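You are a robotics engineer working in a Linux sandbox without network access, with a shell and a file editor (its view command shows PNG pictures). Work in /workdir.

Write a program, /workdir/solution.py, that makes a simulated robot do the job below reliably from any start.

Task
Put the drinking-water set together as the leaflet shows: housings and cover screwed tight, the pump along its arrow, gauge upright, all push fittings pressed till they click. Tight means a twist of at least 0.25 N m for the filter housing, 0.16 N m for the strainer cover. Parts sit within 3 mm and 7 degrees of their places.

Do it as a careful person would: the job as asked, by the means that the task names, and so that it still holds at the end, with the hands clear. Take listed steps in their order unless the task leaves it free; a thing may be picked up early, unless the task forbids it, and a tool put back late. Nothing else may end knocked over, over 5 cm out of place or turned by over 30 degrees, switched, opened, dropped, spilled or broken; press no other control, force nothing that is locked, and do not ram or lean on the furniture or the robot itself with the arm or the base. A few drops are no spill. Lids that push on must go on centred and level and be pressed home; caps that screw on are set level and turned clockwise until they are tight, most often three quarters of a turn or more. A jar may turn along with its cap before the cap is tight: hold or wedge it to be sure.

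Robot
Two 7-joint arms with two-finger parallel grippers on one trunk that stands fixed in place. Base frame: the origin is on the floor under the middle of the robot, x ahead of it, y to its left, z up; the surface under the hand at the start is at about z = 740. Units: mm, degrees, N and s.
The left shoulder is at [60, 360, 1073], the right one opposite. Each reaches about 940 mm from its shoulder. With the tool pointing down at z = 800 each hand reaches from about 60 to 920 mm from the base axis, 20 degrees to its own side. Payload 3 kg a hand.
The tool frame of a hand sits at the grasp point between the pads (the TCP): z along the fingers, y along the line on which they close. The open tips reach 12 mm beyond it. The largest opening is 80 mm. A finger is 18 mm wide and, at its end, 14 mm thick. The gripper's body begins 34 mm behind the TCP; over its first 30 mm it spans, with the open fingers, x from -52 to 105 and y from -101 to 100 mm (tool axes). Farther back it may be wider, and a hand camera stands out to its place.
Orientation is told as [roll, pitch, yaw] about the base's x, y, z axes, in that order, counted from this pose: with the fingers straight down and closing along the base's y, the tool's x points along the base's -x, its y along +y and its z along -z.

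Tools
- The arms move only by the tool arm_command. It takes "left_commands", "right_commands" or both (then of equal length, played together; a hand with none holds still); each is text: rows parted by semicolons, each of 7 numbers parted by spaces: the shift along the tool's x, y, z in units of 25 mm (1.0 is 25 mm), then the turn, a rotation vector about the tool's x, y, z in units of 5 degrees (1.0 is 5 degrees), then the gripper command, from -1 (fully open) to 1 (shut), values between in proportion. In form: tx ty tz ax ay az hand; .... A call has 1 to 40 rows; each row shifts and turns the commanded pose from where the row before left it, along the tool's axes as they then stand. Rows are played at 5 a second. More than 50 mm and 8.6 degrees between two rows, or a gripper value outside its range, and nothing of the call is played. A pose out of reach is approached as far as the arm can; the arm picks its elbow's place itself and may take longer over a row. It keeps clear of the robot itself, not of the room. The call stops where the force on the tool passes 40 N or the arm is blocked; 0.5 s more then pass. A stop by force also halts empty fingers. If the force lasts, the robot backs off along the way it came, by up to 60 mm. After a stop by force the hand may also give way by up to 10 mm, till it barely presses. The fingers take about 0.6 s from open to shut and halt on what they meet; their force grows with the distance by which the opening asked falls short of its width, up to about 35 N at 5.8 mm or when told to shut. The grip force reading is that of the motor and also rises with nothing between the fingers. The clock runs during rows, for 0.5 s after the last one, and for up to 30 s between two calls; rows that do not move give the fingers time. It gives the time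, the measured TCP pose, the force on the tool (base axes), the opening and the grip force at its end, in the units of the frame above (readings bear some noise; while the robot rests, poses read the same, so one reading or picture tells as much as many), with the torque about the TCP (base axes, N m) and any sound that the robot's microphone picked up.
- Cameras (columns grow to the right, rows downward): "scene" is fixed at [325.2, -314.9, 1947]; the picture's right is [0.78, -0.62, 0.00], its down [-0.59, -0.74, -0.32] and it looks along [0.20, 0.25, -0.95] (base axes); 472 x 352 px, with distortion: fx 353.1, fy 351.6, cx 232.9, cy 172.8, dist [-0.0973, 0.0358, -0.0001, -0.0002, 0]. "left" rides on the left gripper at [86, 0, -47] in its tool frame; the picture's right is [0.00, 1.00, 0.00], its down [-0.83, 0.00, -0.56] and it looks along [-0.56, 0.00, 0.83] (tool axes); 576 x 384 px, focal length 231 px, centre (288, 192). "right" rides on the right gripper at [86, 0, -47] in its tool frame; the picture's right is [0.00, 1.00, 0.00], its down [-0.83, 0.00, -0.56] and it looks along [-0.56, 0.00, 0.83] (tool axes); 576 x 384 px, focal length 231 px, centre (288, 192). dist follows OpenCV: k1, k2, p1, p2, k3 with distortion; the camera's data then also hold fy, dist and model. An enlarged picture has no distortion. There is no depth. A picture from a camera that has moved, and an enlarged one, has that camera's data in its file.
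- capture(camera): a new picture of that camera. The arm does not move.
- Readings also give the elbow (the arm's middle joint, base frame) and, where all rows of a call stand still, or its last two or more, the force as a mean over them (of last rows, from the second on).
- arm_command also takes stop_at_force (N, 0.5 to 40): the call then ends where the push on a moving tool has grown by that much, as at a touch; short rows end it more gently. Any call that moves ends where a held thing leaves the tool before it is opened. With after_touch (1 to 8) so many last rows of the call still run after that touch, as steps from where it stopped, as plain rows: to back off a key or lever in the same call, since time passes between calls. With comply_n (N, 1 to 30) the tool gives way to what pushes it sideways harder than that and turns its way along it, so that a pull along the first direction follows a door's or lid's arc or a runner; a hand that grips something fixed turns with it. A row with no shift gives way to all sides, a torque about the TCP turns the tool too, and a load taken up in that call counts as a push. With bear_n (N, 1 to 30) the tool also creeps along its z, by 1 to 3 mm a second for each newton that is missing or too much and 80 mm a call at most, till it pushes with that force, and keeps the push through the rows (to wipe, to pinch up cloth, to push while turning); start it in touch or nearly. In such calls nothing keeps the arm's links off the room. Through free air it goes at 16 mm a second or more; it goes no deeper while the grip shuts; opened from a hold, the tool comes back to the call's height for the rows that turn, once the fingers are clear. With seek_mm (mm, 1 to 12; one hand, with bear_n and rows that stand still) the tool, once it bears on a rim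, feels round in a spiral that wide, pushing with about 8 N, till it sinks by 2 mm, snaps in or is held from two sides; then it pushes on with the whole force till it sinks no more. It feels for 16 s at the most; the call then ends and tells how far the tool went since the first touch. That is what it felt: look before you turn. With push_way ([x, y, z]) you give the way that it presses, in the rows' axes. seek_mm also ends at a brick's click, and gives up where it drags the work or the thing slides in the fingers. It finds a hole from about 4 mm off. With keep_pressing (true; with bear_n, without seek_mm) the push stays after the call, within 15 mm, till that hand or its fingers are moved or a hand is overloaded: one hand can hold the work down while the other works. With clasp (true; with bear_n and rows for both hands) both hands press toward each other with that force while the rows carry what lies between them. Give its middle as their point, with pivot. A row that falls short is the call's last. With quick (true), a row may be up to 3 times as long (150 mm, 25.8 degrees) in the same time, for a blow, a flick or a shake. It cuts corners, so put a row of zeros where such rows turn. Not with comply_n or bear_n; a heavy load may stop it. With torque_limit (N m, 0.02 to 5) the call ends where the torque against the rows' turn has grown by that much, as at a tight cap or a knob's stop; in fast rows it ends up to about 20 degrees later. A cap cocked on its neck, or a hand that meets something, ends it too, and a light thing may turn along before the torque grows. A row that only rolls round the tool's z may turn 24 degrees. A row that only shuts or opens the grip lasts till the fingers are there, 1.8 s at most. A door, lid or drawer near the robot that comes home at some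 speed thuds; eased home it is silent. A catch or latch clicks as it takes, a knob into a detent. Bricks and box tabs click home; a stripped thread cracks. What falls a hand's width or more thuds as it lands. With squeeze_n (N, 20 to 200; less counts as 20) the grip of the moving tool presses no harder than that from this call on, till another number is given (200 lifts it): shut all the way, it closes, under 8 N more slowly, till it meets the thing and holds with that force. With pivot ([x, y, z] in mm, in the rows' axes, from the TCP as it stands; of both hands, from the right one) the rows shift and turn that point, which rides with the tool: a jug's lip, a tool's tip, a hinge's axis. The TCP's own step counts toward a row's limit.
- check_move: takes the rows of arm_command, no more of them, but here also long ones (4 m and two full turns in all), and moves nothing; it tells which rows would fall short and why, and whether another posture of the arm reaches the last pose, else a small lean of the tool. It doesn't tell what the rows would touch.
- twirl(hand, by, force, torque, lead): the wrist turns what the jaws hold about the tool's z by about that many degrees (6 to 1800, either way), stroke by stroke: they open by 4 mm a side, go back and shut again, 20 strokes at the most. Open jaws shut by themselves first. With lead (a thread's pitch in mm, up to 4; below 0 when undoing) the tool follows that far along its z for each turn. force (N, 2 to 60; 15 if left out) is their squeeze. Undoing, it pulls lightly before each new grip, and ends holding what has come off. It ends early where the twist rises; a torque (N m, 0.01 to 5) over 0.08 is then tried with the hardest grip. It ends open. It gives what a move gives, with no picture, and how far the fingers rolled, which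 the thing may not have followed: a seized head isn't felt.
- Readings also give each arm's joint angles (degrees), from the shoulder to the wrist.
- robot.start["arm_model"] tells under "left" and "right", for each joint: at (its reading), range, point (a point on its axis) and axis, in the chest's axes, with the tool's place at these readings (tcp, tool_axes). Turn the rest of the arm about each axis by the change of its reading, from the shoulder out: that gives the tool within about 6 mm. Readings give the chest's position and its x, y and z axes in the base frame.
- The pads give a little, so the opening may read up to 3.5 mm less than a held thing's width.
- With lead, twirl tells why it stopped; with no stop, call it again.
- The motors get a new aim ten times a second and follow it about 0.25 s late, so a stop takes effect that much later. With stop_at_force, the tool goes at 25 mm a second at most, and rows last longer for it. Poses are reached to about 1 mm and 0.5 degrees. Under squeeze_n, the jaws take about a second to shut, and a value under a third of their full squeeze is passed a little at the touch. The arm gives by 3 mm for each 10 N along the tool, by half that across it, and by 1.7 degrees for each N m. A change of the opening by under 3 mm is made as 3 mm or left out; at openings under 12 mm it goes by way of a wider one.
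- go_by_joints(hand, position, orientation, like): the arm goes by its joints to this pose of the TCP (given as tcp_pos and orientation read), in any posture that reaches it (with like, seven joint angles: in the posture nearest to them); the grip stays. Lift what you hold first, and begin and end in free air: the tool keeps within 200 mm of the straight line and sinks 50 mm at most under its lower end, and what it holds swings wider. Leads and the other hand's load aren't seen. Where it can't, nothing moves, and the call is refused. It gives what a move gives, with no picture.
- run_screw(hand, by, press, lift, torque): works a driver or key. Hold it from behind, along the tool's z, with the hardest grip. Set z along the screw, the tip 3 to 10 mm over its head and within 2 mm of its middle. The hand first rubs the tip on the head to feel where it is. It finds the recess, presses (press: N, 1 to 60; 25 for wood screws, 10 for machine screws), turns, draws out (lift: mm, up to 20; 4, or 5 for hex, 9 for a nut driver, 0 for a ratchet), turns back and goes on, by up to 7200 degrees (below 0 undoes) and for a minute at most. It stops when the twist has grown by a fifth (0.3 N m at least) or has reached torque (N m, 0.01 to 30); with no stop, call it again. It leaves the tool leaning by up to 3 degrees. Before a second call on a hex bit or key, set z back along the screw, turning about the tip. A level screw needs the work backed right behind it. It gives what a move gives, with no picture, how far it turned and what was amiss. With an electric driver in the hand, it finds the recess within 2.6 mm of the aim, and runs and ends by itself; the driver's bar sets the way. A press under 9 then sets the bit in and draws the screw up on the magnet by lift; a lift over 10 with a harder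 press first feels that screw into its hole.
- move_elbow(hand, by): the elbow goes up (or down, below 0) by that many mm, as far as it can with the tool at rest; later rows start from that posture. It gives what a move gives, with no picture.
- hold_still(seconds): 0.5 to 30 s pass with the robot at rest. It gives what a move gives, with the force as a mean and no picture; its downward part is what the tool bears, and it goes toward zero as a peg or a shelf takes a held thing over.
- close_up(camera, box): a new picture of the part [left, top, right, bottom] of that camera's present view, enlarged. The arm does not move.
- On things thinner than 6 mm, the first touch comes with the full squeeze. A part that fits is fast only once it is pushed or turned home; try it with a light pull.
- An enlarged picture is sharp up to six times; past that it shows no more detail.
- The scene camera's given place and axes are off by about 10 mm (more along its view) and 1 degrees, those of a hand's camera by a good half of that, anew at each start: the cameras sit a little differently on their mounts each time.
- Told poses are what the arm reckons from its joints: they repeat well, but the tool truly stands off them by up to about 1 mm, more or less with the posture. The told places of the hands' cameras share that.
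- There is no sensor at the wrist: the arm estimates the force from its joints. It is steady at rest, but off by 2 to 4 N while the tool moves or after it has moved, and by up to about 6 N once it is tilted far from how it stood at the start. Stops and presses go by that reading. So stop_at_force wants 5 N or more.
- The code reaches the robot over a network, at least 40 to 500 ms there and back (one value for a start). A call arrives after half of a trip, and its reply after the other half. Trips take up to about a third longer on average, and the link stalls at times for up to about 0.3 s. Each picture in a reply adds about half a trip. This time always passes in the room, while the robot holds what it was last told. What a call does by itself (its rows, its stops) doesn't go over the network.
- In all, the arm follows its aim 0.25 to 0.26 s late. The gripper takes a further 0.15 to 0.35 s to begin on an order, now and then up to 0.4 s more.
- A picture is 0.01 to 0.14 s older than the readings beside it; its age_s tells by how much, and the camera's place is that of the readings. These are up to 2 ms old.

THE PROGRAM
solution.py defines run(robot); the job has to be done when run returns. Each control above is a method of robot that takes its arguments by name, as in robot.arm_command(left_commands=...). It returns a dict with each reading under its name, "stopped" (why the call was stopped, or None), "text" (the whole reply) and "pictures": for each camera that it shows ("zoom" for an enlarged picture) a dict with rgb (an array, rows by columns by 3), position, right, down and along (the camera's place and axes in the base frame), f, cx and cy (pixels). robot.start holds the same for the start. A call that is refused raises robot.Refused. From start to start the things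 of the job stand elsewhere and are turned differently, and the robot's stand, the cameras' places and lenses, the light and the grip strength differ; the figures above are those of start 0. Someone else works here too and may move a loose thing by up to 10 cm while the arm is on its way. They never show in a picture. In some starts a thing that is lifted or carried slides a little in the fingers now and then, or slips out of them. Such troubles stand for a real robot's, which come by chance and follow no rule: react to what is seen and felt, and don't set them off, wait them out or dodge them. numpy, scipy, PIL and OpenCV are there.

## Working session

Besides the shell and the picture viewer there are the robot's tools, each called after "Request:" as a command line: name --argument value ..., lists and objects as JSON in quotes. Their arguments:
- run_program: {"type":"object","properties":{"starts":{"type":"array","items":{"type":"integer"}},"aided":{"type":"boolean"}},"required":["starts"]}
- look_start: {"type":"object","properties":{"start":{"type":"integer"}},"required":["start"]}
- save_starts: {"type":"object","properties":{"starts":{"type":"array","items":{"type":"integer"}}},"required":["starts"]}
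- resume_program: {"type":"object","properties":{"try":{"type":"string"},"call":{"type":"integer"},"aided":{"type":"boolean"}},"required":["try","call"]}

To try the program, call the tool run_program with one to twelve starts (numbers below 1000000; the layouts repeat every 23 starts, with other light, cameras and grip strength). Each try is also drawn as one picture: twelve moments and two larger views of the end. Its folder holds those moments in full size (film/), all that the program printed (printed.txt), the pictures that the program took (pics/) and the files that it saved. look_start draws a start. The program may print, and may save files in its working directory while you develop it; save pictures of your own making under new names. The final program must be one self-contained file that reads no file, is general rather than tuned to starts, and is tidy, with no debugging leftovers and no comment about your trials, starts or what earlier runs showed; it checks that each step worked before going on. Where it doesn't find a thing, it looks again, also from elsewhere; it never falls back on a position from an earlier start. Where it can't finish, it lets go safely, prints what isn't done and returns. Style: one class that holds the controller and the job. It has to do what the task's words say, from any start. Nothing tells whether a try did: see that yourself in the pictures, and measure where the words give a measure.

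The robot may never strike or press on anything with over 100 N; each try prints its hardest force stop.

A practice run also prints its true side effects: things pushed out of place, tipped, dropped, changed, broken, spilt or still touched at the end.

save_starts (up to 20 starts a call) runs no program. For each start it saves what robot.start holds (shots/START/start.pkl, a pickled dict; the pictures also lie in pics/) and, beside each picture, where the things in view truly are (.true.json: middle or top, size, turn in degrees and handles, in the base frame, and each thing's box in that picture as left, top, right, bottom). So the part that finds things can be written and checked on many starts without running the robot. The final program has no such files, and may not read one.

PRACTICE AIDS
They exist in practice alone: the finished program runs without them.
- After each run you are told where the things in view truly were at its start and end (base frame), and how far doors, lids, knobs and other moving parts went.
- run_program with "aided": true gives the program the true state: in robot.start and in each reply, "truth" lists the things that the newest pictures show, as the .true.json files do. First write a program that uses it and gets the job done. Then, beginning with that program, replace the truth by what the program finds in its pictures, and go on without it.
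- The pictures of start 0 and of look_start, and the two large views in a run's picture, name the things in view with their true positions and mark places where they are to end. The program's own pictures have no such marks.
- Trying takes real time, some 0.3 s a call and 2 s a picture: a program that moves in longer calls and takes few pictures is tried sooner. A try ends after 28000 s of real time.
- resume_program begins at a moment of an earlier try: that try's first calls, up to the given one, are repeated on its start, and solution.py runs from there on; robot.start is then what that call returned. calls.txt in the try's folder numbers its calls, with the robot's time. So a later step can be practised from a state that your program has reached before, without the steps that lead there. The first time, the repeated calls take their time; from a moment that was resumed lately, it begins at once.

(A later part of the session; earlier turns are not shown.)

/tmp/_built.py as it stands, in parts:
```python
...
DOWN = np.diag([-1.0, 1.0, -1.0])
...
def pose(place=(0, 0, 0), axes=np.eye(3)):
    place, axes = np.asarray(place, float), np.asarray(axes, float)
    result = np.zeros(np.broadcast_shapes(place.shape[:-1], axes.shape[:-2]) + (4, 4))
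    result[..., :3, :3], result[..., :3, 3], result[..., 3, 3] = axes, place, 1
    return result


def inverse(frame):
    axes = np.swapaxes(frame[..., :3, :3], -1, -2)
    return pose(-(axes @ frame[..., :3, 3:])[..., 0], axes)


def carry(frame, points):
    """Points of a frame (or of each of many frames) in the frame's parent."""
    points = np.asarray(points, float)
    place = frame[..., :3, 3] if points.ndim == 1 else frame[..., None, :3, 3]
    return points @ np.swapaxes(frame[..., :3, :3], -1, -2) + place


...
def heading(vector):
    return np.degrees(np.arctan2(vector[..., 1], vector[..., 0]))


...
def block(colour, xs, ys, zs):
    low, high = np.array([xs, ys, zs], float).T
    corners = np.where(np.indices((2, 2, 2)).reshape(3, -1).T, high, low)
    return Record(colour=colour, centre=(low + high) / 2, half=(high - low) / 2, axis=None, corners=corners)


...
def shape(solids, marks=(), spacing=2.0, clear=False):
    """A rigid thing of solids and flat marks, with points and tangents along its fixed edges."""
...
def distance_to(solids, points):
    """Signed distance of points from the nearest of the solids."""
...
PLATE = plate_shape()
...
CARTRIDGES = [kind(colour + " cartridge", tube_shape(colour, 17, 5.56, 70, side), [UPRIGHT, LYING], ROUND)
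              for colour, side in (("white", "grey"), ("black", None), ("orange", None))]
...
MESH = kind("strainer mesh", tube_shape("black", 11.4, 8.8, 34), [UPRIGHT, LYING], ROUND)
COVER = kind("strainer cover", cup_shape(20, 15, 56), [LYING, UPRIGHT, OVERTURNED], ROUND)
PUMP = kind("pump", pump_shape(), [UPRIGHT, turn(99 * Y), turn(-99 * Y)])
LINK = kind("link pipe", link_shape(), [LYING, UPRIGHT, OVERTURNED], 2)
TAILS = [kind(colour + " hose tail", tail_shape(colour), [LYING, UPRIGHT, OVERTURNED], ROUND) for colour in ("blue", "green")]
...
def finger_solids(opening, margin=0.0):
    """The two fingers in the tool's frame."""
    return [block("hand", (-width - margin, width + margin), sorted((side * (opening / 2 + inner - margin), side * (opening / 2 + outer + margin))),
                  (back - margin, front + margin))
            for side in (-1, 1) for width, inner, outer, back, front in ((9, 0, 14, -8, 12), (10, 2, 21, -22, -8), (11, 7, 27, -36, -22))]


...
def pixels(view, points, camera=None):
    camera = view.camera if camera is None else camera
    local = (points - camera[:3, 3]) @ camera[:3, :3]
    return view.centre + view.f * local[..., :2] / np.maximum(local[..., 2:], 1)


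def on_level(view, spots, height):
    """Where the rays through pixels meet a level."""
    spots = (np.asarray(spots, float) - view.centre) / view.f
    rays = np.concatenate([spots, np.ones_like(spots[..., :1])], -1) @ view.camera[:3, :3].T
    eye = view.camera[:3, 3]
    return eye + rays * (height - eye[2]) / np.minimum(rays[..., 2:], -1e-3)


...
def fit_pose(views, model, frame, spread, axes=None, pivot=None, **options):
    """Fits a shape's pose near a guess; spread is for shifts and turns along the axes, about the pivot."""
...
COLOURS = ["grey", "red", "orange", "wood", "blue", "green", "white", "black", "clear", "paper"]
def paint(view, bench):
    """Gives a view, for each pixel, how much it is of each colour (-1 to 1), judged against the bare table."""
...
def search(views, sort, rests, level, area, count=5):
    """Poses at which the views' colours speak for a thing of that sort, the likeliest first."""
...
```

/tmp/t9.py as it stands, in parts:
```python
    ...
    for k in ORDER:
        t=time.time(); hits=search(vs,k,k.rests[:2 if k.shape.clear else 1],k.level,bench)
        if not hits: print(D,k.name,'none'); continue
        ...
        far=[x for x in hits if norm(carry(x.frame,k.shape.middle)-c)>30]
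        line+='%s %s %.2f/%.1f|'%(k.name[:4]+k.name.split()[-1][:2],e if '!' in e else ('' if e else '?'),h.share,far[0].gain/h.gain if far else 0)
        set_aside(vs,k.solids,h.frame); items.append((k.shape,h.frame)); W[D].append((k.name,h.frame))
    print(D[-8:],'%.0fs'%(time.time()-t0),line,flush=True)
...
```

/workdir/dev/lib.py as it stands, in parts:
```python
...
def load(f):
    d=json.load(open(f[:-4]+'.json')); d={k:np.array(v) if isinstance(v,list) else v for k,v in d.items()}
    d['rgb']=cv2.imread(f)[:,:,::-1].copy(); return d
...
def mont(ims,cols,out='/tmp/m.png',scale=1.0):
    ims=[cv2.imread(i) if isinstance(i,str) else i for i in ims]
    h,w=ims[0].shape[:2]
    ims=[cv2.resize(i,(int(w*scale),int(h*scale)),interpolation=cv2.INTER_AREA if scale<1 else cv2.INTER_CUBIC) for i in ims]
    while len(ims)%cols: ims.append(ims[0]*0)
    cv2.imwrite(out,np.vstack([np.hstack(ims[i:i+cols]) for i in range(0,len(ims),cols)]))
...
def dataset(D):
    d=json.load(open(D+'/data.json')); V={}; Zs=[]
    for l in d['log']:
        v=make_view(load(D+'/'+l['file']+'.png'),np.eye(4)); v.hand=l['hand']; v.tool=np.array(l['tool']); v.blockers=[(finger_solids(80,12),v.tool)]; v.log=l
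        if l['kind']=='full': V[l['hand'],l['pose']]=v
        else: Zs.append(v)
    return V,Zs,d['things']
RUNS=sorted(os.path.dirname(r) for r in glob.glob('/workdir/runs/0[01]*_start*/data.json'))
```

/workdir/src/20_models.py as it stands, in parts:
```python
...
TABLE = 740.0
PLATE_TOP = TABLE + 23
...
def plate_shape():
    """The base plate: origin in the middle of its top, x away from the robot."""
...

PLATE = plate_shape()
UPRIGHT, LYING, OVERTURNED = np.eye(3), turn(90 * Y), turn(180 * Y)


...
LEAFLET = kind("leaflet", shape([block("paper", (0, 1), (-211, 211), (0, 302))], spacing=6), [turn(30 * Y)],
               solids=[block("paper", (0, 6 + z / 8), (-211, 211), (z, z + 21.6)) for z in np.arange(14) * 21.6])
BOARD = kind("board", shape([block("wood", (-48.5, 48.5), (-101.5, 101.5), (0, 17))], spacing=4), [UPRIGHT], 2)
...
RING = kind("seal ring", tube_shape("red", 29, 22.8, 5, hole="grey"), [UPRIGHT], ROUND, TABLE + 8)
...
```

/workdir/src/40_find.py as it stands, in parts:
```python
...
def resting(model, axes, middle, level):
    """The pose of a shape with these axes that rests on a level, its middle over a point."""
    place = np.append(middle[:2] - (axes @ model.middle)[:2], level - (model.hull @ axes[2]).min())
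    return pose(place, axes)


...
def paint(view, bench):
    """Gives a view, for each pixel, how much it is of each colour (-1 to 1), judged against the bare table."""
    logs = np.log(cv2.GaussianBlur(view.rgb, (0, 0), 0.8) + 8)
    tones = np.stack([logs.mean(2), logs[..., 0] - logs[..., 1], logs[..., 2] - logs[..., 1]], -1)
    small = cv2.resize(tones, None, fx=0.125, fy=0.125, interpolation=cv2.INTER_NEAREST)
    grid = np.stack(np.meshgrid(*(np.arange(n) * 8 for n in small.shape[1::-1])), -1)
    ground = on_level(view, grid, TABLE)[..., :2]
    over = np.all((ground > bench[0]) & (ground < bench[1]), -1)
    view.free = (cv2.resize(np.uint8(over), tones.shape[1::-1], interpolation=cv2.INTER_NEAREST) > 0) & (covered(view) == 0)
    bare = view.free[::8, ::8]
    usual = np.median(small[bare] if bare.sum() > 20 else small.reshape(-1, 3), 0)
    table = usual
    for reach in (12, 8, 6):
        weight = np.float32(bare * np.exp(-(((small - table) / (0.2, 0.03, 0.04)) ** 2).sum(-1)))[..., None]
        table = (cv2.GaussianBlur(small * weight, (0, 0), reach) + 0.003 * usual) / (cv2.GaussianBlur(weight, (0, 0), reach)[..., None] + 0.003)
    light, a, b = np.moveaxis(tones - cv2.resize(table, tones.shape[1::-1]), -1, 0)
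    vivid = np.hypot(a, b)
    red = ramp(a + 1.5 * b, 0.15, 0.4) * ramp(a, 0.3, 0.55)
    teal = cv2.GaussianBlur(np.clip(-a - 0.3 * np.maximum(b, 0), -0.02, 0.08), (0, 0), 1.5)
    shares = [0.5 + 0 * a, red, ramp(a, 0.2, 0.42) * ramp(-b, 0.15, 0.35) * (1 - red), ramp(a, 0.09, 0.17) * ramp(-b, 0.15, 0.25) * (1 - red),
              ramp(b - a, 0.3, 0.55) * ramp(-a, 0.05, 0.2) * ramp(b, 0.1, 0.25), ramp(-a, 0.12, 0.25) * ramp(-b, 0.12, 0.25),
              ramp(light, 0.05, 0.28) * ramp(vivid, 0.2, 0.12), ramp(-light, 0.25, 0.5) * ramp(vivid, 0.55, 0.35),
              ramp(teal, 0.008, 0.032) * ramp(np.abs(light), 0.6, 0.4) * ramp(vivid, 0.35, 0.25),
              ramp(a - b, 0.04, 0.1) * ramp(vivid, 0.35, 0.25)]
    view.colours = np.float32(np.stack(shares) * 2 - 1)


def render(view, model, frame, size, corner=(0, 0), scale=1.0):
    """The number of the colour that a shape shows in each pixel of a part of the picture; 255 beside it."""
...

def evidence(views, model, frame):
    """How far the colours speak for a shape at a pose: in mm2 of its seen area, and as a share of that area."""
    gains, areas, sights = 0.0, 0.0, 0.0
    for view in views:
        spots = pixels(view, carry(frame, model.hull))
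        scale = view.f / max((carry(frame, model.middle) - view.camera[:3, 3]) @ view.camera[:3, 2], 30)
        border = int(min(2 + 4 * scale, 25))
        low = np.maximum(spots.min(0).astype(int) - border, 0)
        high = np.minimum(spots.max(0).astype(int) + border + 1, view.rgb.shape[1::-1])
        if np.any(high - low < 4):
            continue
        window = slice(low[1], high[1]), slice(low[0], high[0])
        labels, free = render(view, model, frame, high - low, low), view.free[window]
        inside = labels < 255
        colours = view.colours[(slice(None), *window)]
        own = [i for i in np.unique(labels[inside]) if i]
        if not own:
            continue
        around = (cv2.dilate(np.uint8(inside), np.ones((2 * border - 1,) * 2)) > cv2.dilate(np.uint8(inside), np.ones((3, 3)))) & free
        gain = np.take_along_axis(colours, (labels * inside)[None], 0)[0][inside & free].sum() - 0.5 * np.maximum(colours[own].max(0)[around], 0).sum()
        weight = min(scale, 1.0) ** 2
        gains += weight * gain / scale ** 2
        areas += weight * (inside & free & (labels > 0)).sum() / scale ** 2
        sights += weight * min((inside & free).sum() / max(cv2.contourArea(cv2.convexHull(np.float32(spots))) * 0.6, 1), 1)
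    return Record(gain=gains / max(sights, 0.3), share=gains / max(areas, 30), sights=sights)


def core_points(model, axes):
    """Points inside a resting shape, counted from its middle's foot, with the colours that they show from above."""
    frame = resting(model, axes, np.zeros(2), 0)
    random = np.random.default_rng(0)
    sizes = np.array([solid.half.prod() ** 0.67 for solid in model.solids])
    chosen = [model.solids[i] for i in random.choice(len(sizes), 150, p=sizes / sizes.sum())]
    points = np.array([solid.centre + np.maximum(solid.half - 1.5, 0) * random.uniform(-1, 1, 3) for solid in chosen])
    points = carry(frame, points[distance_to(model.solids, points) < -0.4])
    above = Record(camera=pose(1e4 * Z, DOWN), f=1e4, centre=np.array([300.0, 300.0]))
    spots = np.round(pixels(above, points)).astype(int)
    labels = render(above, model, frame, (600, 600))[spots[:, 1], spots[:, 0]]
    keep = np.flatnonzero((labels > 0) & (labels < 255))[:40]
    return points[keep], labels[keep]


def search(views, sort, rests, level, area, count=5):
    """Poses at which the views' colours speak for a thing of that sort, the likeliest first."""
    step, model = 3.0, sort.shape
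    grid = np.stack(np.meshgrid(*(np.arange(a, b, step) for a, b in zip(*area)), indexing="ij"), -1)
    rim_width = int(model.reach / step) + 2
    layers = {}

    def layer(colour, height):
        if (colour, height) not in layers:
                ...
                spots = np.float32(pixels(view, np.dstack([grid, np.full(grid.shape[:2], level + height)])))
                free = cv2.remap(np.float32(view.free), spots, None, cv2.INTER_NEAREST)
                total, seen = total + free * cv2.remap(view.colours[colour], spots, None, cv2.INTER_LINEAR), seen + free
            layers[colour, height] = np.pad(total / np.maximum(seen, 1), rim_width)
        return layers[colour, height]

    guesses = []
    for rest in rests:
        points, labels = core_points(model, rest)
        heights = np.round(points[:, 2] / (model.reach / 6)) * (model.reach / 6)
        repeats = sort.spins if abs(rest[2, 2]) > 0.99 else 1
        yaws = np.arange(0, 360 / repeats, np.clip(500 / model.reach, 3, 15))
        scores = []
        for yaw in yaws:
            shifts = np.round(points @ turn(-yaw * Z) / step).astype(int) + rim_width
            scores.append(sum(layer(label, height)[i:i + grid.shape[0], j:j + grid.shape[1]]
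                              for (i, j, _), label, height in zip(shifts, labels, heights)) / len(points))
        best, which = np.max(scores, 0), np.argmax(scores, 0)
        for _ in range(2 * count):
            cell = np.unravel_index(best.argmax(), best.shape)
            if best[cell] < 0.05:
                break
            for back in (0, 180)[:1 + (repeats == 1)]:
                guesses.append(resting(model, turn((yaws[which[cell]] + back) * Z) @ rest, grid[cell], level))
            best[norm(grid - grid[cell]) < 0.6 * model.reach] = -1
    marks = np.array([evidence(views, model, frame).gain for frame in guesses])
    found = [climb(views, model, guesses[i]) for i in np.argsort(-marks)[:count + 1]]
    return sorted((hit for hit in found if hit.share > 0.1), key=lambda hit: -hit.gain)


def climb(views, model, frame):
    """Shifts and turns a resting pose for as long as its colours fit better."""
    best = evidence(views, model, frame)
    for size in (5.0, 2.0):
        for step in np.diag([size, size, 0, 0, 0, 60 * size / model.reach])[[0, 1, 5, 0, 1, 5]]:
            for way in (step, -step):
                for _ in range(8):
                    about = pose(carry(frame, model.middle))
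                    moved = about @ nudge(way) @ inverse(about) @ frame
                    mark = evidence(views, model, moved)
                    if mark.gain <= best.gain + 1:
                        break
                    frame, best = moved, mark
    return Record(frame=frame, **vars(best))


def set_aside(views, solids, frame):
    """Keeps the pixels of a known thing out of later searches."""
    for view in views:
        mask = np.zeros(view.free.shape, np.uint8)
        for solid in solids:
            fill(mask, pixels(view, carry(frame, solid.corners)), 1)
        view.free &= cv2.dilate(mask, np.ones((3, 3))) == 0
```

View /tmp/m.png

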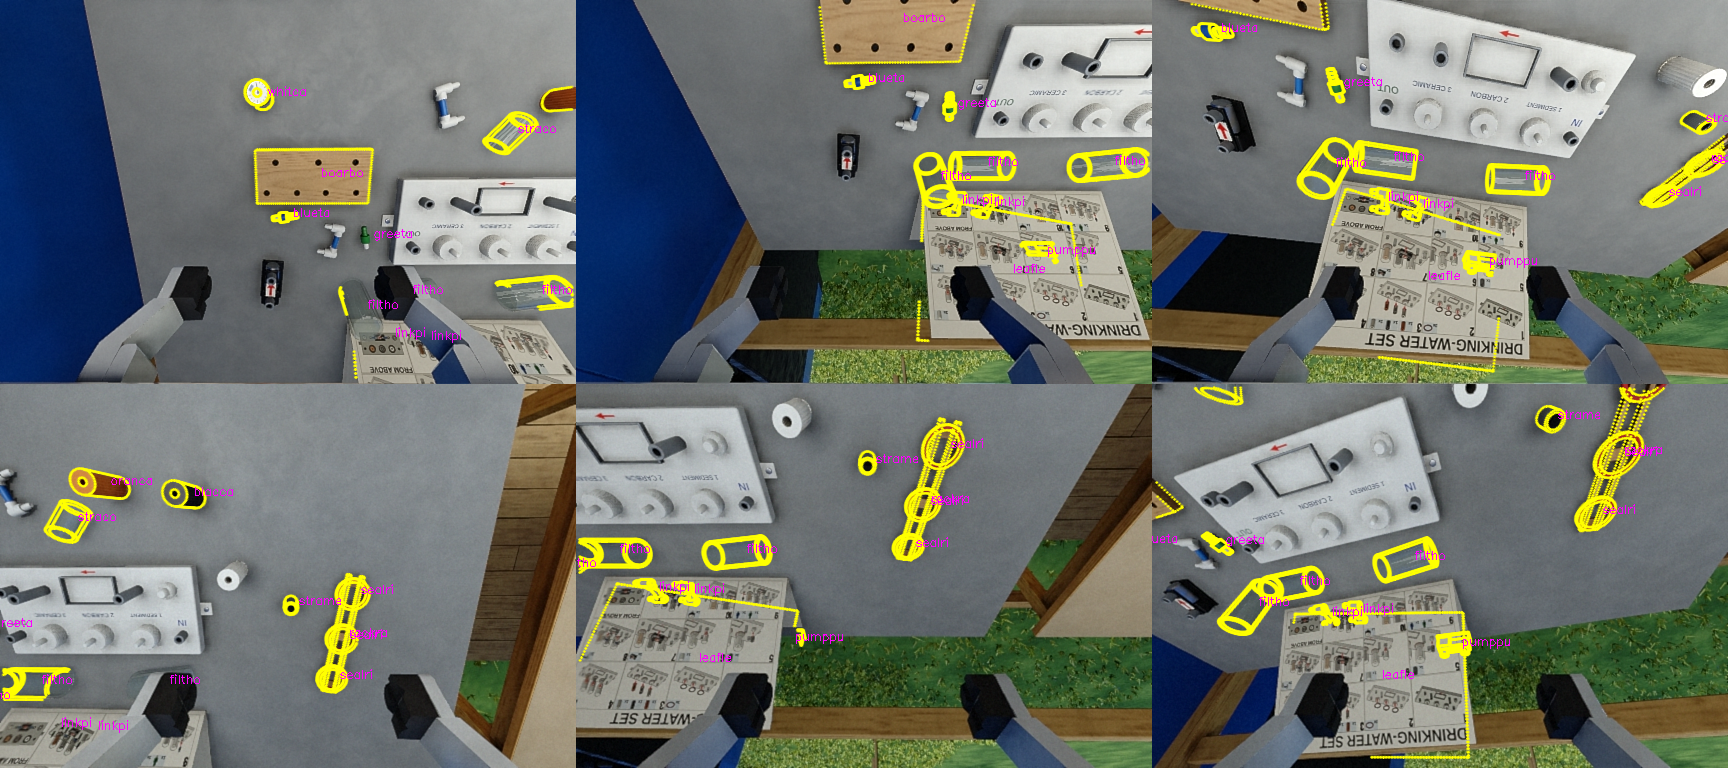

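```bash
cd /workdir && cat > /tmp/t13.py <<'EOF'
import sys; sys.path.insert(0,'/workdir/dev')
from lib import *
cal=pickle.load(open('/workdir/dev/cal.pkl','rb'))
ims=[]
for s in sys.argv[2:]:
  D=[r for r in RUNS if r.endswith('start'+s)][0]
  V,Zs,T=dataset(D); P=cal[D,'right'][0]; bench=P[:2,3]+np.array([[-410,-690],[470,690]])
  for key in [('right',int(sys.argv[1]))]:
    v=V[key]; v.camera=v.told@cal[D,v.hand][1]; v.blockers=[(finger_solids(80,3),v.tool),(PLATE.solids,P)]; paint(v,bench)
    ims.append(v.rgb[:,:,::-1].astype('u1'))
    c=(v.colours+1)/2*v.free
    ims.append((np.dstack([c[COLOURS.index('clear')],c[COLOURS.index('white')],c[COLOURS.index('black')]])*255).astype('u1'))
    ims.append((np.dstack([c[COLOURS.index('blue')]+.15*v.free,c[COLOURS.index('green')]+c[COLOURS.index('paper')]*.5,c[COLOURS.index('paper')]*.5+c[COLOURS.index('red')]]).clip(0,1)*255).astype('u1'))
mont(ims,3)
EOF
python3 /tmp/t13.py 2 12 6 13
```

```text
(no output)
```

View /tmp/m.png

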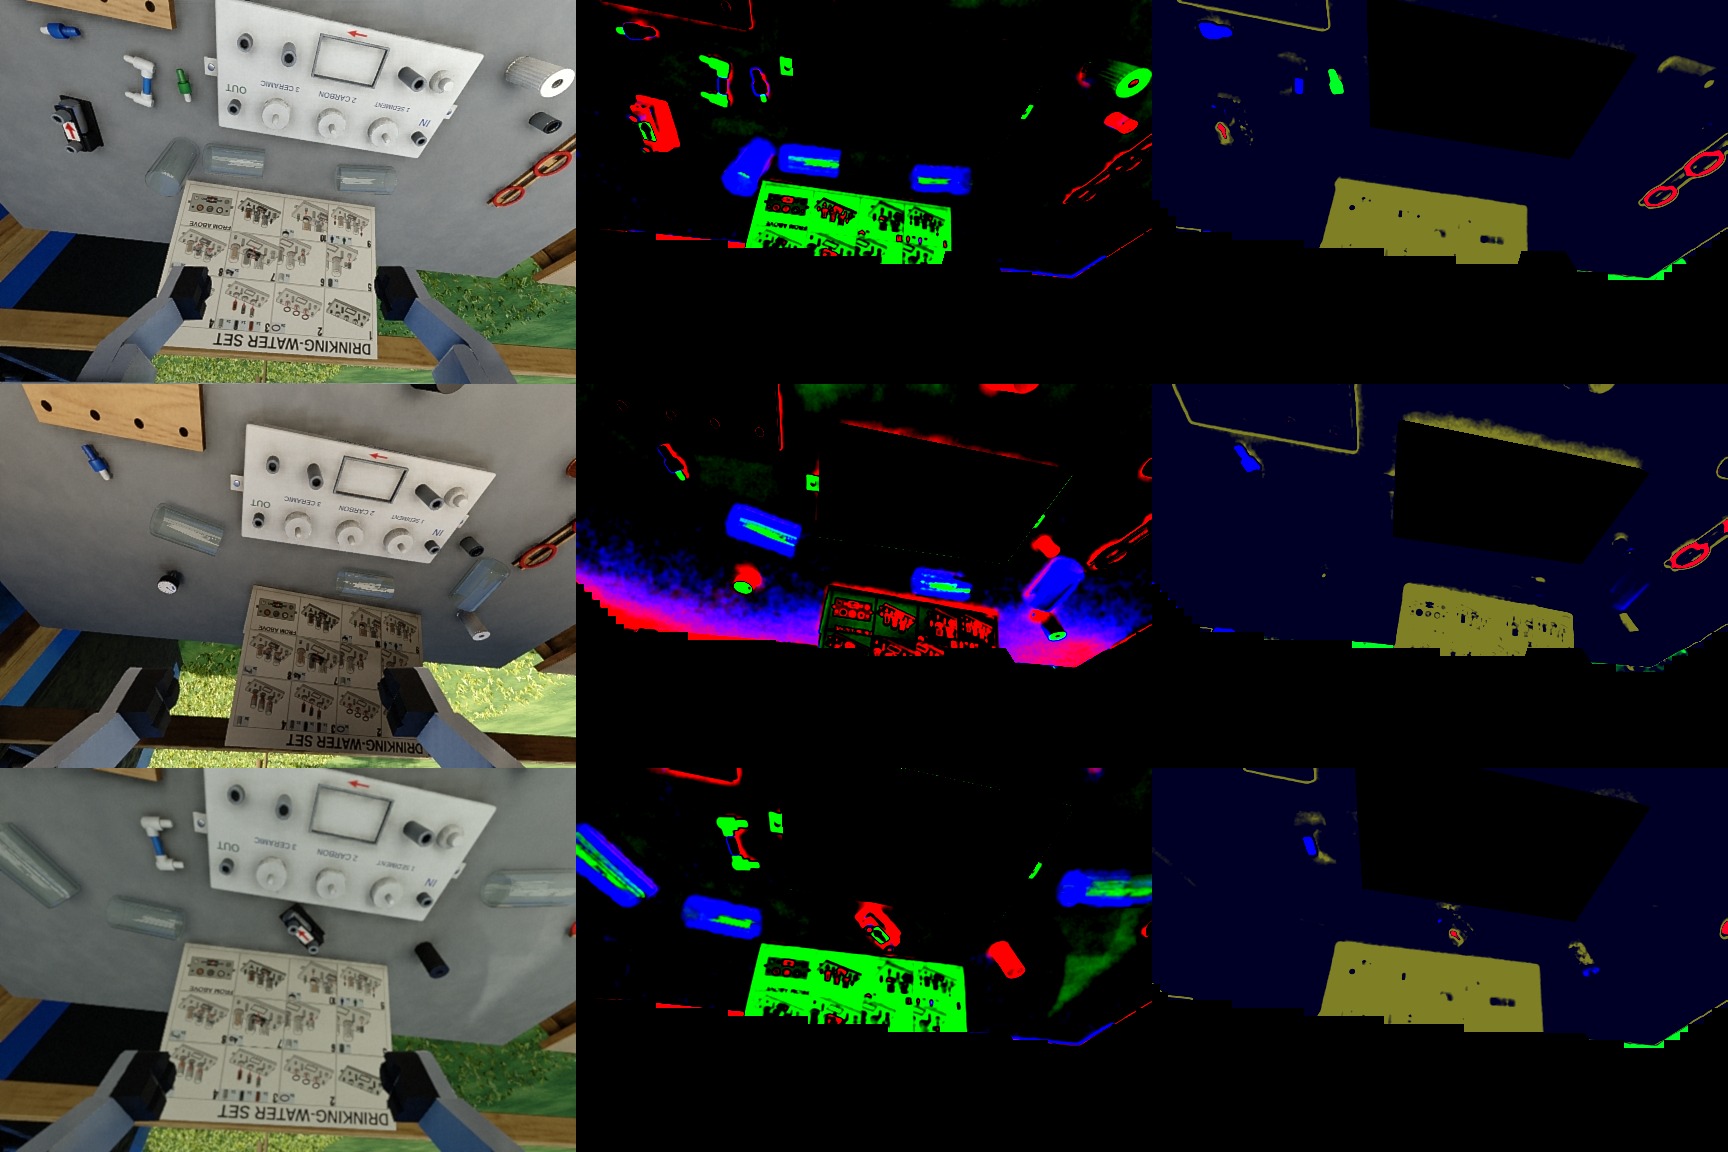

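```bash
cd /workdir && python3 - <<'EOF'
import re
s=open('src/40_find.py').read()
old=s[s.index("    bare = view.free[::8, ::8]"):s.index("    light, a, b = np.moveaxis")]
new='''    bare, u, v = view.free[::8, ::8], *np.moveaxis(grid / grid[-1, -1] * 2 - 1, -1, 0)
    terms = np.stack([u ** i * v ** j for i in range(5) for j in range(5 - i)], -1)
    table = usual = np.median(small[bare] if bare.sum() > 20 else small.reshape(-1, 3), 0)
    for leeway in (3, 2, 1.5, 1, 1, 1, 1):
        weight = (bare * np.exp(-(((small - table) / (0.2, 0.03, 0.04) / leeway) ** 2).sum(-1)))[..., None]
        weighted = (terms * weight).reshape(-1, terms.shape[-1]).T
        smooth = usual + terms @ np.linalg.solve(weighted @ terms.reshape(weighted.T.shape) + 0.1 * np.eye(len(weighted)),
                                                 weighted @ (small - usual).reshape(-1, 3))
        table = smooth + cv2.GaussianBlur((small - smooth) * weight, (0, 0), 6) / (cv2.GaussianBlur(weight, (0, 0), 6)[..., None] + 0.02)
'''
s=s.replace(old,new)
old=s[s.index("def evidence("):s.index("def core_points")]
new='''def evidence(views, model, frame):
    """How far the colours speak for a shape at a pose: in mm2 of its seen area, and as a share of that area."""
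    gains, areas = 0.0, 0.0
    for view in views:
        spots = pixels(view, carry(frame, model.hull))
        scale = view.f / max((carry(frame, model.middle) - view.camera[:3, 3]) @ view.camera[:3, 2], 30)
        border = int(min(2 + 4 * scale, 25))
        low = np.maximum(spots.min(0).astype(int) - border, 0)
        high = np.minimum(spots.max(0).astype(int) + border + 1, view.rgb.shape[1::-1])
        window = slice(low[1], high[1]), slice(low[0], high[0])
        if np.any(high - low < 4) or not view.free[window].any():
            continue
        labels, free = render(view, model, frame, high - low, low), view.free[window]
        inside = labels < 255
        colours = view.colours[(slice(None), *window)]
        own = [i for i in np.unique(labels[inside]) if i]
        if not own:
            continue
        around = (cv2.dilate(np.uint8(inside), np.ones((2 * border - 1,) * 2)) > cv2.dilate(np.uint8(inside), np.ones((3, 3)))) & free
        gain = np.take_along_axis(colours, (labels * inside)[None], 0)[0][inside & free].sum() - 0.7 * np.maximum(colours[own].max(0)[around], 0).sum()
        gains += gain / max(scale, 1.0) ** 2
        areas += (inside & free & (labels > 0)).sum() / max(scale, 1.0) ** 2
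    return Record(gain=gains, share=gains / (areas + 0.1 * model.reach ** 2))


'''
s=s.replace(old,new)
s=s.replace("marks = np.array([evidence(views, model, frame).gain for frame in guesses])","marks = np.array([evidence(views, model, frame).share for frame in guesses])")
s=s.replace("key=lambda hit: -hit.gain)","key=lambda hit: -hit.share)")
open('src/40_find.py','w').write(s)
s=open('src/20_models.py').read()
s=s.replace('''PLATE = plate_shape()
''','''PLATE = plate_shape()
PLATE_SOLIDS = PLATE.solids + [block("white", (-14, 14), (-205, 205), (-23, -15))]
''')
open('src/20_models.py','w').write(s)
s=open('/tmp/t9.py').read()
s=s.replace("(PLATE.solids,P)","(PLATE_SOLIDS,P)").replace("[470,690]","[420,690]").replace("far[0].gain/h.gain","far[0].share").replace("%.2f/%.1f|","%.2f/%.2f|")
s=s.replace("        set_aside(vs,k.solids,h.frame);","""        if k in (LEAFLET,BOARD):
            h=fit_pose(vs,k.shape,h.frame,(6,6,.1,.1,.1,2),spans=(12,6,3)); line+='%.2f %s|'%(h.score,np.r_[h.frame[:3,3]-P[:3,3],heading(h.frame[:3,1])-90].round())
            for v in vs: v.blockers.append((k.solids,h.frame)); paint(v,bench)
        set_aside(vs,k.solids,h.frame);""")
open('/tmp/t9.py','w').write(s)
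EOF
(python3 /tmp/t9.py 0 1 2 3 4 5 > /tmp/a.txt &  python3 /tmp/t9.py 6 7 8 9 10 > /tmp/b.txt; wait); cat /tmp/a.txt /tmp/b.txt
```

```text
9_start1 12s leafle ? 0.77/0.49|0.53 [224. -36. -23. -10.]|boarbo ? 0.94/0.00|0.65 [ -88. -339.  -24. -180.]|sealri  0.73/0.68|sealri  0.68/0.64|sealri  0.64/0.00|rackra ? 0.37/0.00|pumppu  0.48/0.29|blacca  0.85/0.00|oranca  0.45/0.00|linkpi 337/137!!! 0.53/0.52|linkpi  0.52/0.52|blueta  0.46/0.40|greeta  0.65/0.33|gaugga ? 0.52/0.00|whitca  0.74/0.15|strame  0.74/0.40|filtho  0.86/0.85|filtho  0.86/0.61|filtho  0.61/0.39|straco 753/14!!! 0.64/0.62|
_start12 13s leafle ? 0.46/0.26|0.65 [234. -43. -22.  -1.]|boarbo ? 0.91/0.00|0.66 [ -89. -339.  -23. -180.]|sealri  0.66/0.63|sealri  0.63/0.58|sealri  0.58/0.00|rackra ? 0.17/0.00|pumppu 612/68!!! 0.13/0.00|blacca  0.62/0.00|oranca  0.51/0.00|linkpi  0.45/0.39|linkpi  0.39/0.00|blueta  0.56/0.31|greeta  0.60/0.00|gaugga ? 0.49/0.00|whitca  0.72/0.00|strame  0.77/0.53|filtho  0.74/0.63|filtho  0.57/0.46|filtho  0.46/0.21|straco  0.70/0.00|
/workdir/runs/010_start13 pump none
/workdir/runs/010_start13 white cartridge none
/workdir/runs/010_start13 filter housing none
_start13 12s leafle ? 0.37/0.15|0.54 [218. -32. -23.   1.]|boarbo ? 0.92/0.00|0.67 [ -88. -339.  -23. -180.]|sealri  0.75/0.73|sealri  0.73/0.64|sealri  0.64/0.00|rackra ? 0.41/0.00|blacca  0.81/0.00|oranca  0.58/0.00|linkpi  0.51/0.41|linkpi  0.41/0.14|blueta  0.46/0.35|greeta  0.55/0.13|gaugga ? 0.54/0.00|strame  0.78/0.39|filtho  0.54/0.44|filtho  0.44/0.00|straco  0.56/0.18|
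_start18 12s leafle ? 0.57/0.41|0.38 [245.  42. -22.  -2.]|boarbo ? 0.92/0.00|0.71 [ -88. -339.  -23. -180.]|sealri  0.77/0.75|sealri  0.75/0.64|sealri  0.64/0.00|rackra ? 0.39/0.00|pumppu  0.57/0.00|blacca  0.84/0.00|oranca  0.59/0.00|linkpi  0.59/0.43|linkpi 770/170!!! 0.44/0.43|blueta  0.52/0.33|greeta  0.63/0.33|gaugga 2/122!!! 0.48/0.00|whitca 328/0!!! 0.15/0.00|strame  0.79/0.27|filtho  0.81/0.49|filtho  0.49/0.36|filtho  0.36/0.00|straco  0.73/0.00|
/workdir/runs/010_start2 white cartridge none
0_start2 11s leafle ? 0.68/0.56|0.52 [234.  65. -22.  -0.]|boarbo ? 0.92/0.00|0.79 [ -88. -339.  -23. -180.]|sealri  0.70/0.69|sealri  0.69/0.65|sealri  0.65/0.00|rackra ? 0.28/0.00|pumppu  0.62/0.00|blacca  0.84/0.17|oranca  0.64/0.00|linkpi  0.45/0.35|linkpi  0.35/0.17|blueta 648/67!!! 0.46/0.40|greeta  0.60/0.20|gaugga ? 0.53/0.00|strame  0.81/0.56|filtho  0.79/0.00|filtho  0.60/0.26|filtho  0.26/0.21|straco  0.42/0.00|
/workdir/runs/010_start20 pump none
_start20 12s leafle ? 0.39/0.30|0.46 [246.  44. -23.  -6.]|boarbo ? 0.89/0.00|0.71 [ -88. -339.  -23. -180.]|sealri  0.68/0.60|sealri  0.60/0.55|sealri  0.55/0.00|rackra ? 0.29/0.00|blacca  0.71/0.25|oranca  0.68/0.00|linkpi  0.34/0.32|linkpi  0.32/0.00|blueta  0.44/0.20|greeta  0.45/0.00|gaugga ? 0.41/0.00|whitca  0.61/0.00|strame  0.75/0.61|filtho  0.68/0.56|filtho  0.56/0.34|filtho  0.34/0.16|straco  0.52/0.00|
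/workdir/runs/010_start22 white cartridge none
_start22 12s leafle ? 0.65/0.49|0.65 [234. -37. -22.  -2.]|boarbo ? 0.93/0.00|0.74 [ -88. -339.  -22.    0.]|sealri  0.74/0.67|sealri  0.67/0.66|sealri  0.66/0.00|rackra ? 0.39/0.00|pumppu  0.54/0.00|blacca  0.85/0.00|oranca  0.69/0.00|linkpi  0.41/0.37|linkpi  0.37/0.00|blueta  0.58/0.28|greeta  0.66/0.12|gaugga ? 0.56/0.00|strame  0.83/0.50|filtho  0.76/0.73|filtho  0.73/0.51|filtho  0.51/0.00|straco  0.59/0.00|
0_start3 12s leafle ? 0.39/0.25|0.59 [206. -39. -23.   2.]|boarbo ? 0.93/0.00|0.69 [ -88. -339.  -23.    0.]|sealri  0.75/0.72|sealri  0.72/0.63|sealri  0.63/0.00|rackra ? 0.38/0.10|pumppu 0/179!!! 0.52/0.24|blacca  0.73/0.46|oranca  0.58/0.00|linkpi  0.52/0.48|linkpi  0.48/0.00|blueta  0.38/0.26|greeta  0.72/0.14|gaugga 1/60!!! 0.45/0.00|whitca  0.63/0.00|strame  0.77/0.52|filtho  0.81/0.60|filtho  0.60/0.51|filtho  0.51/0.00|straco  0.54/0.00|
/workdir/runs/010_start5 leaflet none
0_start5 12s boarbo ? 0.90/0.00|0.70 [ -88. -338.  -23.   -0.]|sealri  0.68/0.66|sealri  0.66/0.62|sealri  0.62/0.00|rackra ? 0.34/0.15|pumppu  0.65/0.00|blacca  0.75/0.00|oranca  0.39/0.00|linkpi  0.35/0.31|linkpi  0.31/0.11|blueta  0.52/0.19|greeta  0.54/0.00|gaugga 1/17!!! 0.45/0.00|whitca  0.69/0.00|strame  0.79/0.59|filtho  0.69/0.58|filtho  0.57/0.35|filtho  0.35/0.00|straco  0.58/0.00|
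/workdir/runs/010_start6 white cartridge none
0_start6 13s leafle ? 0.24/0.24|0.18 [ 354.  -96.  -22. -129.]|boarbo ? 0.80/0.58|0.77 [ -89. -338.  -22.   -0.]|sealri  0.75/0.72|sealri  0.72/0.72|sealri  0.72/0.00|rackra ? 0.43/0.43|pumppu 1/180!!! 0.53/0.00|blacca  0.79/0.00|oranca  0.63/0.21|linkpi  0.39/0.32|linkpi  0.32/0.00|blueta  0.50/0.32|greeta  0.55/0.00|gaugga 1/31!!! 0.41/0.00|strame  0.83/0.60|filtho  0.83/0.79|filtho  0.79/0.49|filtho  0.49/0.00|straco  0.49/0.00|
/workdir/runs/010_start7 gauge none
0_start7 11s leafle ? 0.40/0.32|0.19 [267. 136. -23. -28.]|boarbo ? 0.91/0.19|0.71 [ -88. -339.  -23.   -0.]|sealri  0.75/0.69|sealri  0.69/0.66|sealri  0.66/0.00|rackra ? 0.32/0.00|pumppu 406/156!!! 0.43/0.17|blacca  0.71/0.51|oranca  0.49/0.00|linkpi 421/92!!! 0.67/0.64|linkpi 443/115!!! 0.58/0.47|blueta  0.54/0.34|greeta  0.59/0.16|whitca  0.56/0.18|strame  0.70/0.62|filtho  0.61/0.61|filtho  0.61/0.42|filtho  0.42/0.18|straco  0.51/0.35|
```

```bash
cd /workdir && python3 - <<'EOF'
import sys; sys.path.insert(0,'/workdir/dev')
from lib import *
cal=pickle.load(open('/workdir/dev/cal.pkl','rb')); gt=pickle.load(open('/workdir/dev/gt.pkl','rb'))
def prep(s):
    D=[r for r in RUNS if r.endswith('start%d'%s)][0]
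    V,Zs,T=dataset(D); P=cal[D,'right'][0]; bench=P[:2,3]+np.array([[-410,-690],[420,690]])
    vs=[v for k,v in V.items() if k[1]<=(3 if k[0]=='right' else 2)]
    for v in vs: v.camera=v.told@cal[D,v.hand][1]; v.blockers=[(finger_solids(80,3),v.tool),(PLATE_SOLIDS,P)]; paint(v,bench)
    return D,vs,P
for s,names in ((1,['link pipe','strainer cover']),(18,['link pipe']),(2,['blue hose tail']),(12,['pump'])):
    D,vs,P=prep(s)
    for n,f in pickle.load(open('/tmp/found_start%d.pkl'%s,'rb')):
        if n in names: print(s,n,f[:3,3]-P[:3,3])
ims=[]
for s,k,nm in ((12,PUMP,'pump'),(13,PUMP,'pump'),(13,CARTRIDGES[0],'white cart'),(2,CARTRIDGES[0],'white cart'),(22,CARTRIDGES[0],'white cart')):
    D,vs,P=prep(s); f=[f for n,f,_ in gt[D] if nm in n][0]
    print(s,nm,f[:3,3]-P[:3,3],evidence(vs,k.shape,f),[round(evidence([v],k.shape,f).share,2) for v in vs])
    print([ (h.frame[:2,3]-P[:2,3],round(h.share,2)) for h in search(vs,k,k.rests[:1],k.level,P[:2,3]+np.array([[-410,-690],[420,690]]))])
for s in (5,6,7):
    D,vs,P=prep(s)
    for v in (vs[2],vs[6]):
        ims.append(v.rgb[:,:,::-1].astype('u1')); c=(v.colours+1)/2*v.free
        ims.append((np.dstack([c[COLOURS.index('clear')]+.15*v.free,c[COLOURS.index('paper')],c[COLOURS.index('black')]]).clip(0,1)*255).astype('u1'))
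mont(ims,4,scale=.75)
EOF
```

```text
1 link pipe [ 378.73 -246.03  -15.82]
1 link pipe [  26.31 -285.35  -15.82]
1 strainer cover [ 397.51 -244.55   -3.82]
18 link pipe [  -9.48 -503.62  -15.01]
18 link pipe [264.33 175.68 -15.01]
2 blue hose tail [ 288.3  -698.92  -13.57]
12 pump [443.  107.  -22.7]
12 pump [ 127.96 -417.56  -22.77] namespace(gain=np.float32(2903.9526), share=np.float64(0.5359032694911696)) [np.float64(0.37), np.float64(0.43), np.float64(0.54), np.float64(0.48), np.float64(0.0), np.float64(0.0), np.float64(0.32)]
[]
13 pump [140.34 -21.02 -23.57] namespace(gain=np.float32(3767.206), share=np.float64(0.5312059074829381)) [np.float64(0.45), np.float64(0.46), np.float64(0.38), np.float64(0.42), np.float64(0.43), np.float64(0.43), np.float64(0.4)]
[]
13 white cart [-198.55  138.02  -23.37] namespace(gain=np.float32(916.8937), share=np.float64(0.6997051867809924)) [np.float64(0.0), np.float64(0.0), np.float64(0.0), np.float64(0.63), np.float64(0.62), np.float64(0.0), np.float64(0.0)]
[]
2 white cart [-252.94  317.48  -22.64] namespace(gain=np.float32(893.30475), share=np.float64(0.6744976959643282)) [np.float64(0.0), np.float64(0.0), np.float64(0.0), np.float64(0.54), np.float64(0.66), np.float64(0.0), np.float64(0.0)]
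[(array([  -4., -415.]), np.float64(0.26))]
22 white cart [-128.47  219.19  -22.45] namespace(gain=np.float32(2950.9722), share=np.float64(0.7773080202214598)) [np.float64(0.0), np.float64(0.0), np.float64(0.73), np.float64(0.58), np.float64(0.53), np.float64(0.68), np.float64(0.73)]
[(array([260.,  87.]), np.float64(0.25)), (array([251., -22.]), np.float64(0.14)), (array([251., -16.]), np.float64(0.12)), (array([311., 143.]), np.float64(0.11))]
```

View /tmp/m.png

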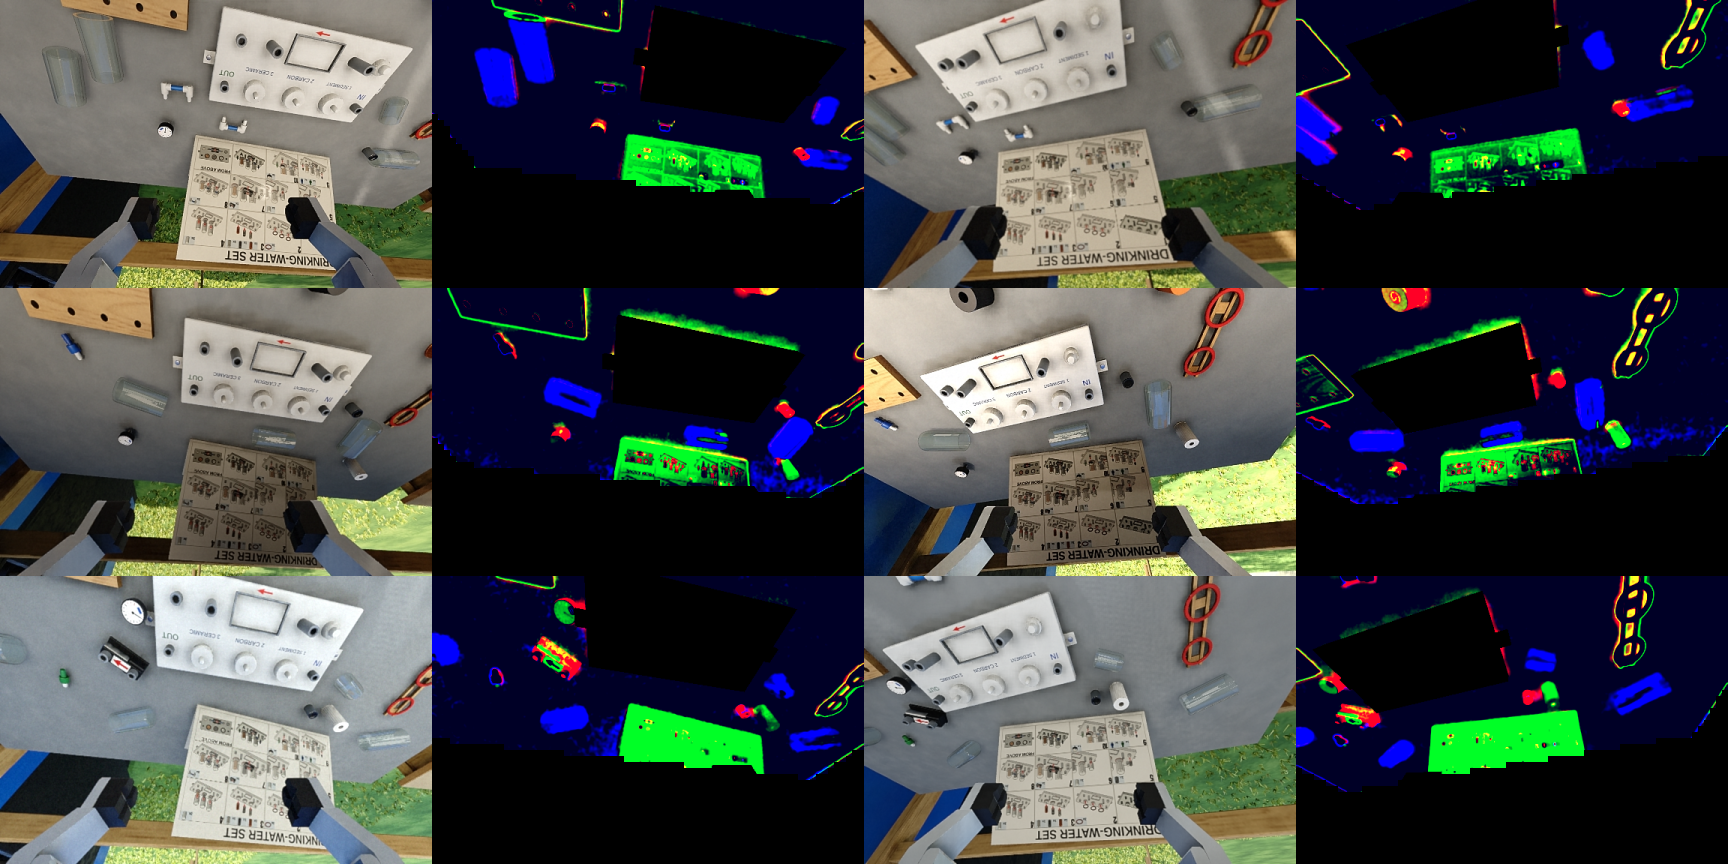

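```bash
cd /workdir && python3 - <<'EOF'
s=open('src/40_find.py').read()
old=s[s.index("def core_points("):s.index("def search(")]
new='''def top_points(model, axes):
    """Points on the upper side of a resting shape, counted from its middle's foot, and their colours."""
    frame = resting(model, axes, np.zeros(2), 0)
    above = Record(camera=pose(1e4 * Z, DOWN), f=1e4, centre=np.array([150.0, 150.0]))
    labels = render(above, model, frame, (300, 300))
    inner = (cv2.erode(labels, np.ones((3, 3))) == cv2.dilate(labels, np.ones((3, 3)))) & (labels > 0) & (labels < 255)
    spots = np.random.default_rng(0).permutation(np.argwhere(inner))[:40]
    columns = on_level(above, spots[:, ::-1], 0)[:, None] + np.arange(120, 0, -1)[:, None] * Z
    first = np.argmax(distance_to(model.solids, carry(inverse(frame), columns)) < 0.5, 1)
    return columns[np.arange(len(spots)), first], labels[tuple(spots.T)]


'''
s=s.replace(old,new)
s=s.replace("points, labels = core_points(model, rest)\n        heights = np.round(points[:, 2] / (model.reach / 6)) * (model.reach / 6)","points, labels = top_points(model, rest)\n        heights = np.round(points[:, 2] / 5) * 5")
s=s.replace("for _ in range(2 * count):","for _ in range(3 * count):")
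s=s.replace('''def set_aside(''','''def find_leaflet(views, plate):
    """The leaflet's pose; it leans somewhere behind the plate."""
    guesses = [plate @ pose((x, y, TABLE - PLATE_TOP), LEAFLET.rests[0]) for x in range(120, 360, 40) for y in range(-240, 241, 60)]
    best = max(guesses, key=lambda frame: evidence(views, LEAFLET.shape, frame).gain)
    return climb(views, LEAFLET.shape, best)


def set_aside(''')
s=s.replace("    for size in (5.0, 2.0):\n        for step in np.diag([size, size, 0, 0, 0, 60 * size / model.reach])[[0, 1, 5, 0, 1, 5]]:","    for size in (5.0, 2.0):\n        for step in np.diag([size, size, 0, 0, 0, 60 * size / model.reach])[[0, 1, 5] * 2]:")
open('src/40_find.py','w').write(s)
s=open('src/20_models.py').read()
s=s.replace('''block("paper", (0, 6 + z / 8), (-211, 211), (z, z + 21.6))''','''block("paper", (-2, 8 + z / 8), (-217, 217), (z - 2, z + 24))''')
open('src/20_models.py','w').write(s)
s=open('/tmp/t9.py').read()
s=s.replace("hits=search(vs,k,k.rests[:2 if k.shape.clear else 1],k.level,bench)","hits=[find_leaflet(vs,P)] if k is LEAFLET else search(vs,k,k.rests[:2 if k.shape.clear else 1],k.level,[(280,P[1,3]-650),(1000,P[1,3]+650)])")
s=s.replace("line+='%s %s %.2f/%.2f|'%(k.name[:4]+k.name.split()[-1][:2],e if '!' in e else ('' if e else '?'),h.share,far[0].share if far else 0)","line+='%s%s %d/%d|'%(k.name[:2]+k.name.split()[-1][:2],e if '!' in e else '',100*h.share,100*far[0].share if far else 0) if k not in (BOARD,RING) else ''")
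s=s.replace("line+='%.2f %s|'%(h.score,np.r_[h.frame[:3,3]-P[:3,3],heading(h.frame[:3,1])-90].round())","line+='%.2f|'%h.score")
open('/tmp/t9.py','w').write(s)
EOF
(python3 /tmp/t9.py 0 1 2 3 4 5 > /tmp/a.txt &  python3 /tmp/t9.py 6 7 8 9 10 > /tmp/b.txt; wait); cat /tmp/a.txt /tmp/b.txt
```

```text
9_start1 7s lele 76/0|0.56|0.65|rara 35/0|pupu 48/27|blca 84/0|orca 45/0|lipi 52/51|lipi 51/50|blta 46/31|grta 62/31|gaga 49/0|whca 73/36|stme 74/54|fiho 86/85|fiho 85/60|fiho 60/36|stco 62/0|
_start12 7s lele 45/0|0.50|0.66|rara 39/0|pupu 51/0|blca 61/0|orca 51/0|lipi 44/38|lipi 38/0|blta 56/0|grta 59/0|gaga 52/0|whca 74/0|stme 77/22|fiho 75/63|fiho 55/45|fiho 45/25|stco 69/0|
/workdir/runs/010_start13 filter housing none
_start13 7s lele 37/0|0.51|0.67|rara 37/0|pupu 51/18|blca 82/0|orca 58/0|lipi 49/41|lipi 41/0|blta 42/0|grta 55/0|gaga 55/0|whca 69/0|stme 77/47|fiho 54/44|fiho 44/0|stco 56/18|
_start18 7s lele 64/0|0.55|0.70|rara 24/0|pupu 56/15|blca 83/0|orca 58/0|lipi 59/38|lipi 38/37|blta 51/18|grta 63/18|gaga 48/0|whca 69/13|stme 79/35|fiho 81/49|fiho 49/35|fiho 35/0|stco 72/0|
0_start2 7s lele 67/0|0.54|0.80|rara 34/0|pupu 61/13|blca 82/14|orca 62/0|lipi 43/35|lipi 35/0|blta 41/0|grta 57/0|gaga 54/0|whca 67/0|stme 81/14|fiho 79/0|fiho 60/21|fiho 26/21|stco 42/0|
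_start20 9s lele 38/0|0.44|0.71|rara 18/0|pupu 61/0|blca 70/0|orca 69/0|lipi 33/32|lipi 32/0|blta 46/0|grta 45/0|gaga 42/0|whca 60/0|stme 74/27|fiho 68/55|fiho 55/34|fiho 34/18|stco 51/0|
_start22 8s lele 64/0|0.59|0.74|rara 43/0|pupu 54/0|blca 85/0|orca 69/0|lipi 42/35|lipi 35/0|blta 56/0|grta 66/0|gaga 51/0|whca 76/0|stme 82/26|fiho 76/72|fiho 72/50|fiho 50/0|stco 60/0|
0_start3 7s lele 39/0|0.55|0.69|rara 37/0|pupu 64/47|blca 72/54|orca 57/0|lipi 52/47|lipi 47/0|blta 37/0|grta 72/0|gaga1/151!!! 45/0|whca 64/0|stme 80/21|fiho 81/59|fiho 59/51|fiho 51/0|stco 53/0|
0_start5 7s lele 4/0|0.53|0.70|rara 42/0|pupu 63/0|blca 74/23|orca 39/0|lipi 33/32|lipi 32/0|blta 50/0|grta 53/0|gaga 46/0|whca 68/10|stme 78/37|fiho 70/58|fiho 55/0|fiho 37/0|stco 57/0|
0_start6 8s lele 25/0|0.65|0.77|rara 33/0|pupu 55/14|blca 78/0|orca 62/21|lipi 39/35|lipi554/88!!! 35/31|blta 51/11|grta 54/11|gaga1/31!!! 41/0|whca 54/0|stme 84/30|fiho 83/79|fiho 79/47|fiho 47/27|stco 48/0|
0_start7 7s lele 48/0|0.52|0.71|rara 29/0|pupu 54/26|blca 70/50|orca 48/0|lipi 47/44|lipi 44/0|blta 56/0|grta 58/0|gaga 53/0|whca 58/0|stme 71/45|fiho 61/60|fiho 60/42|fiho 42/0|stco 51/0|
```

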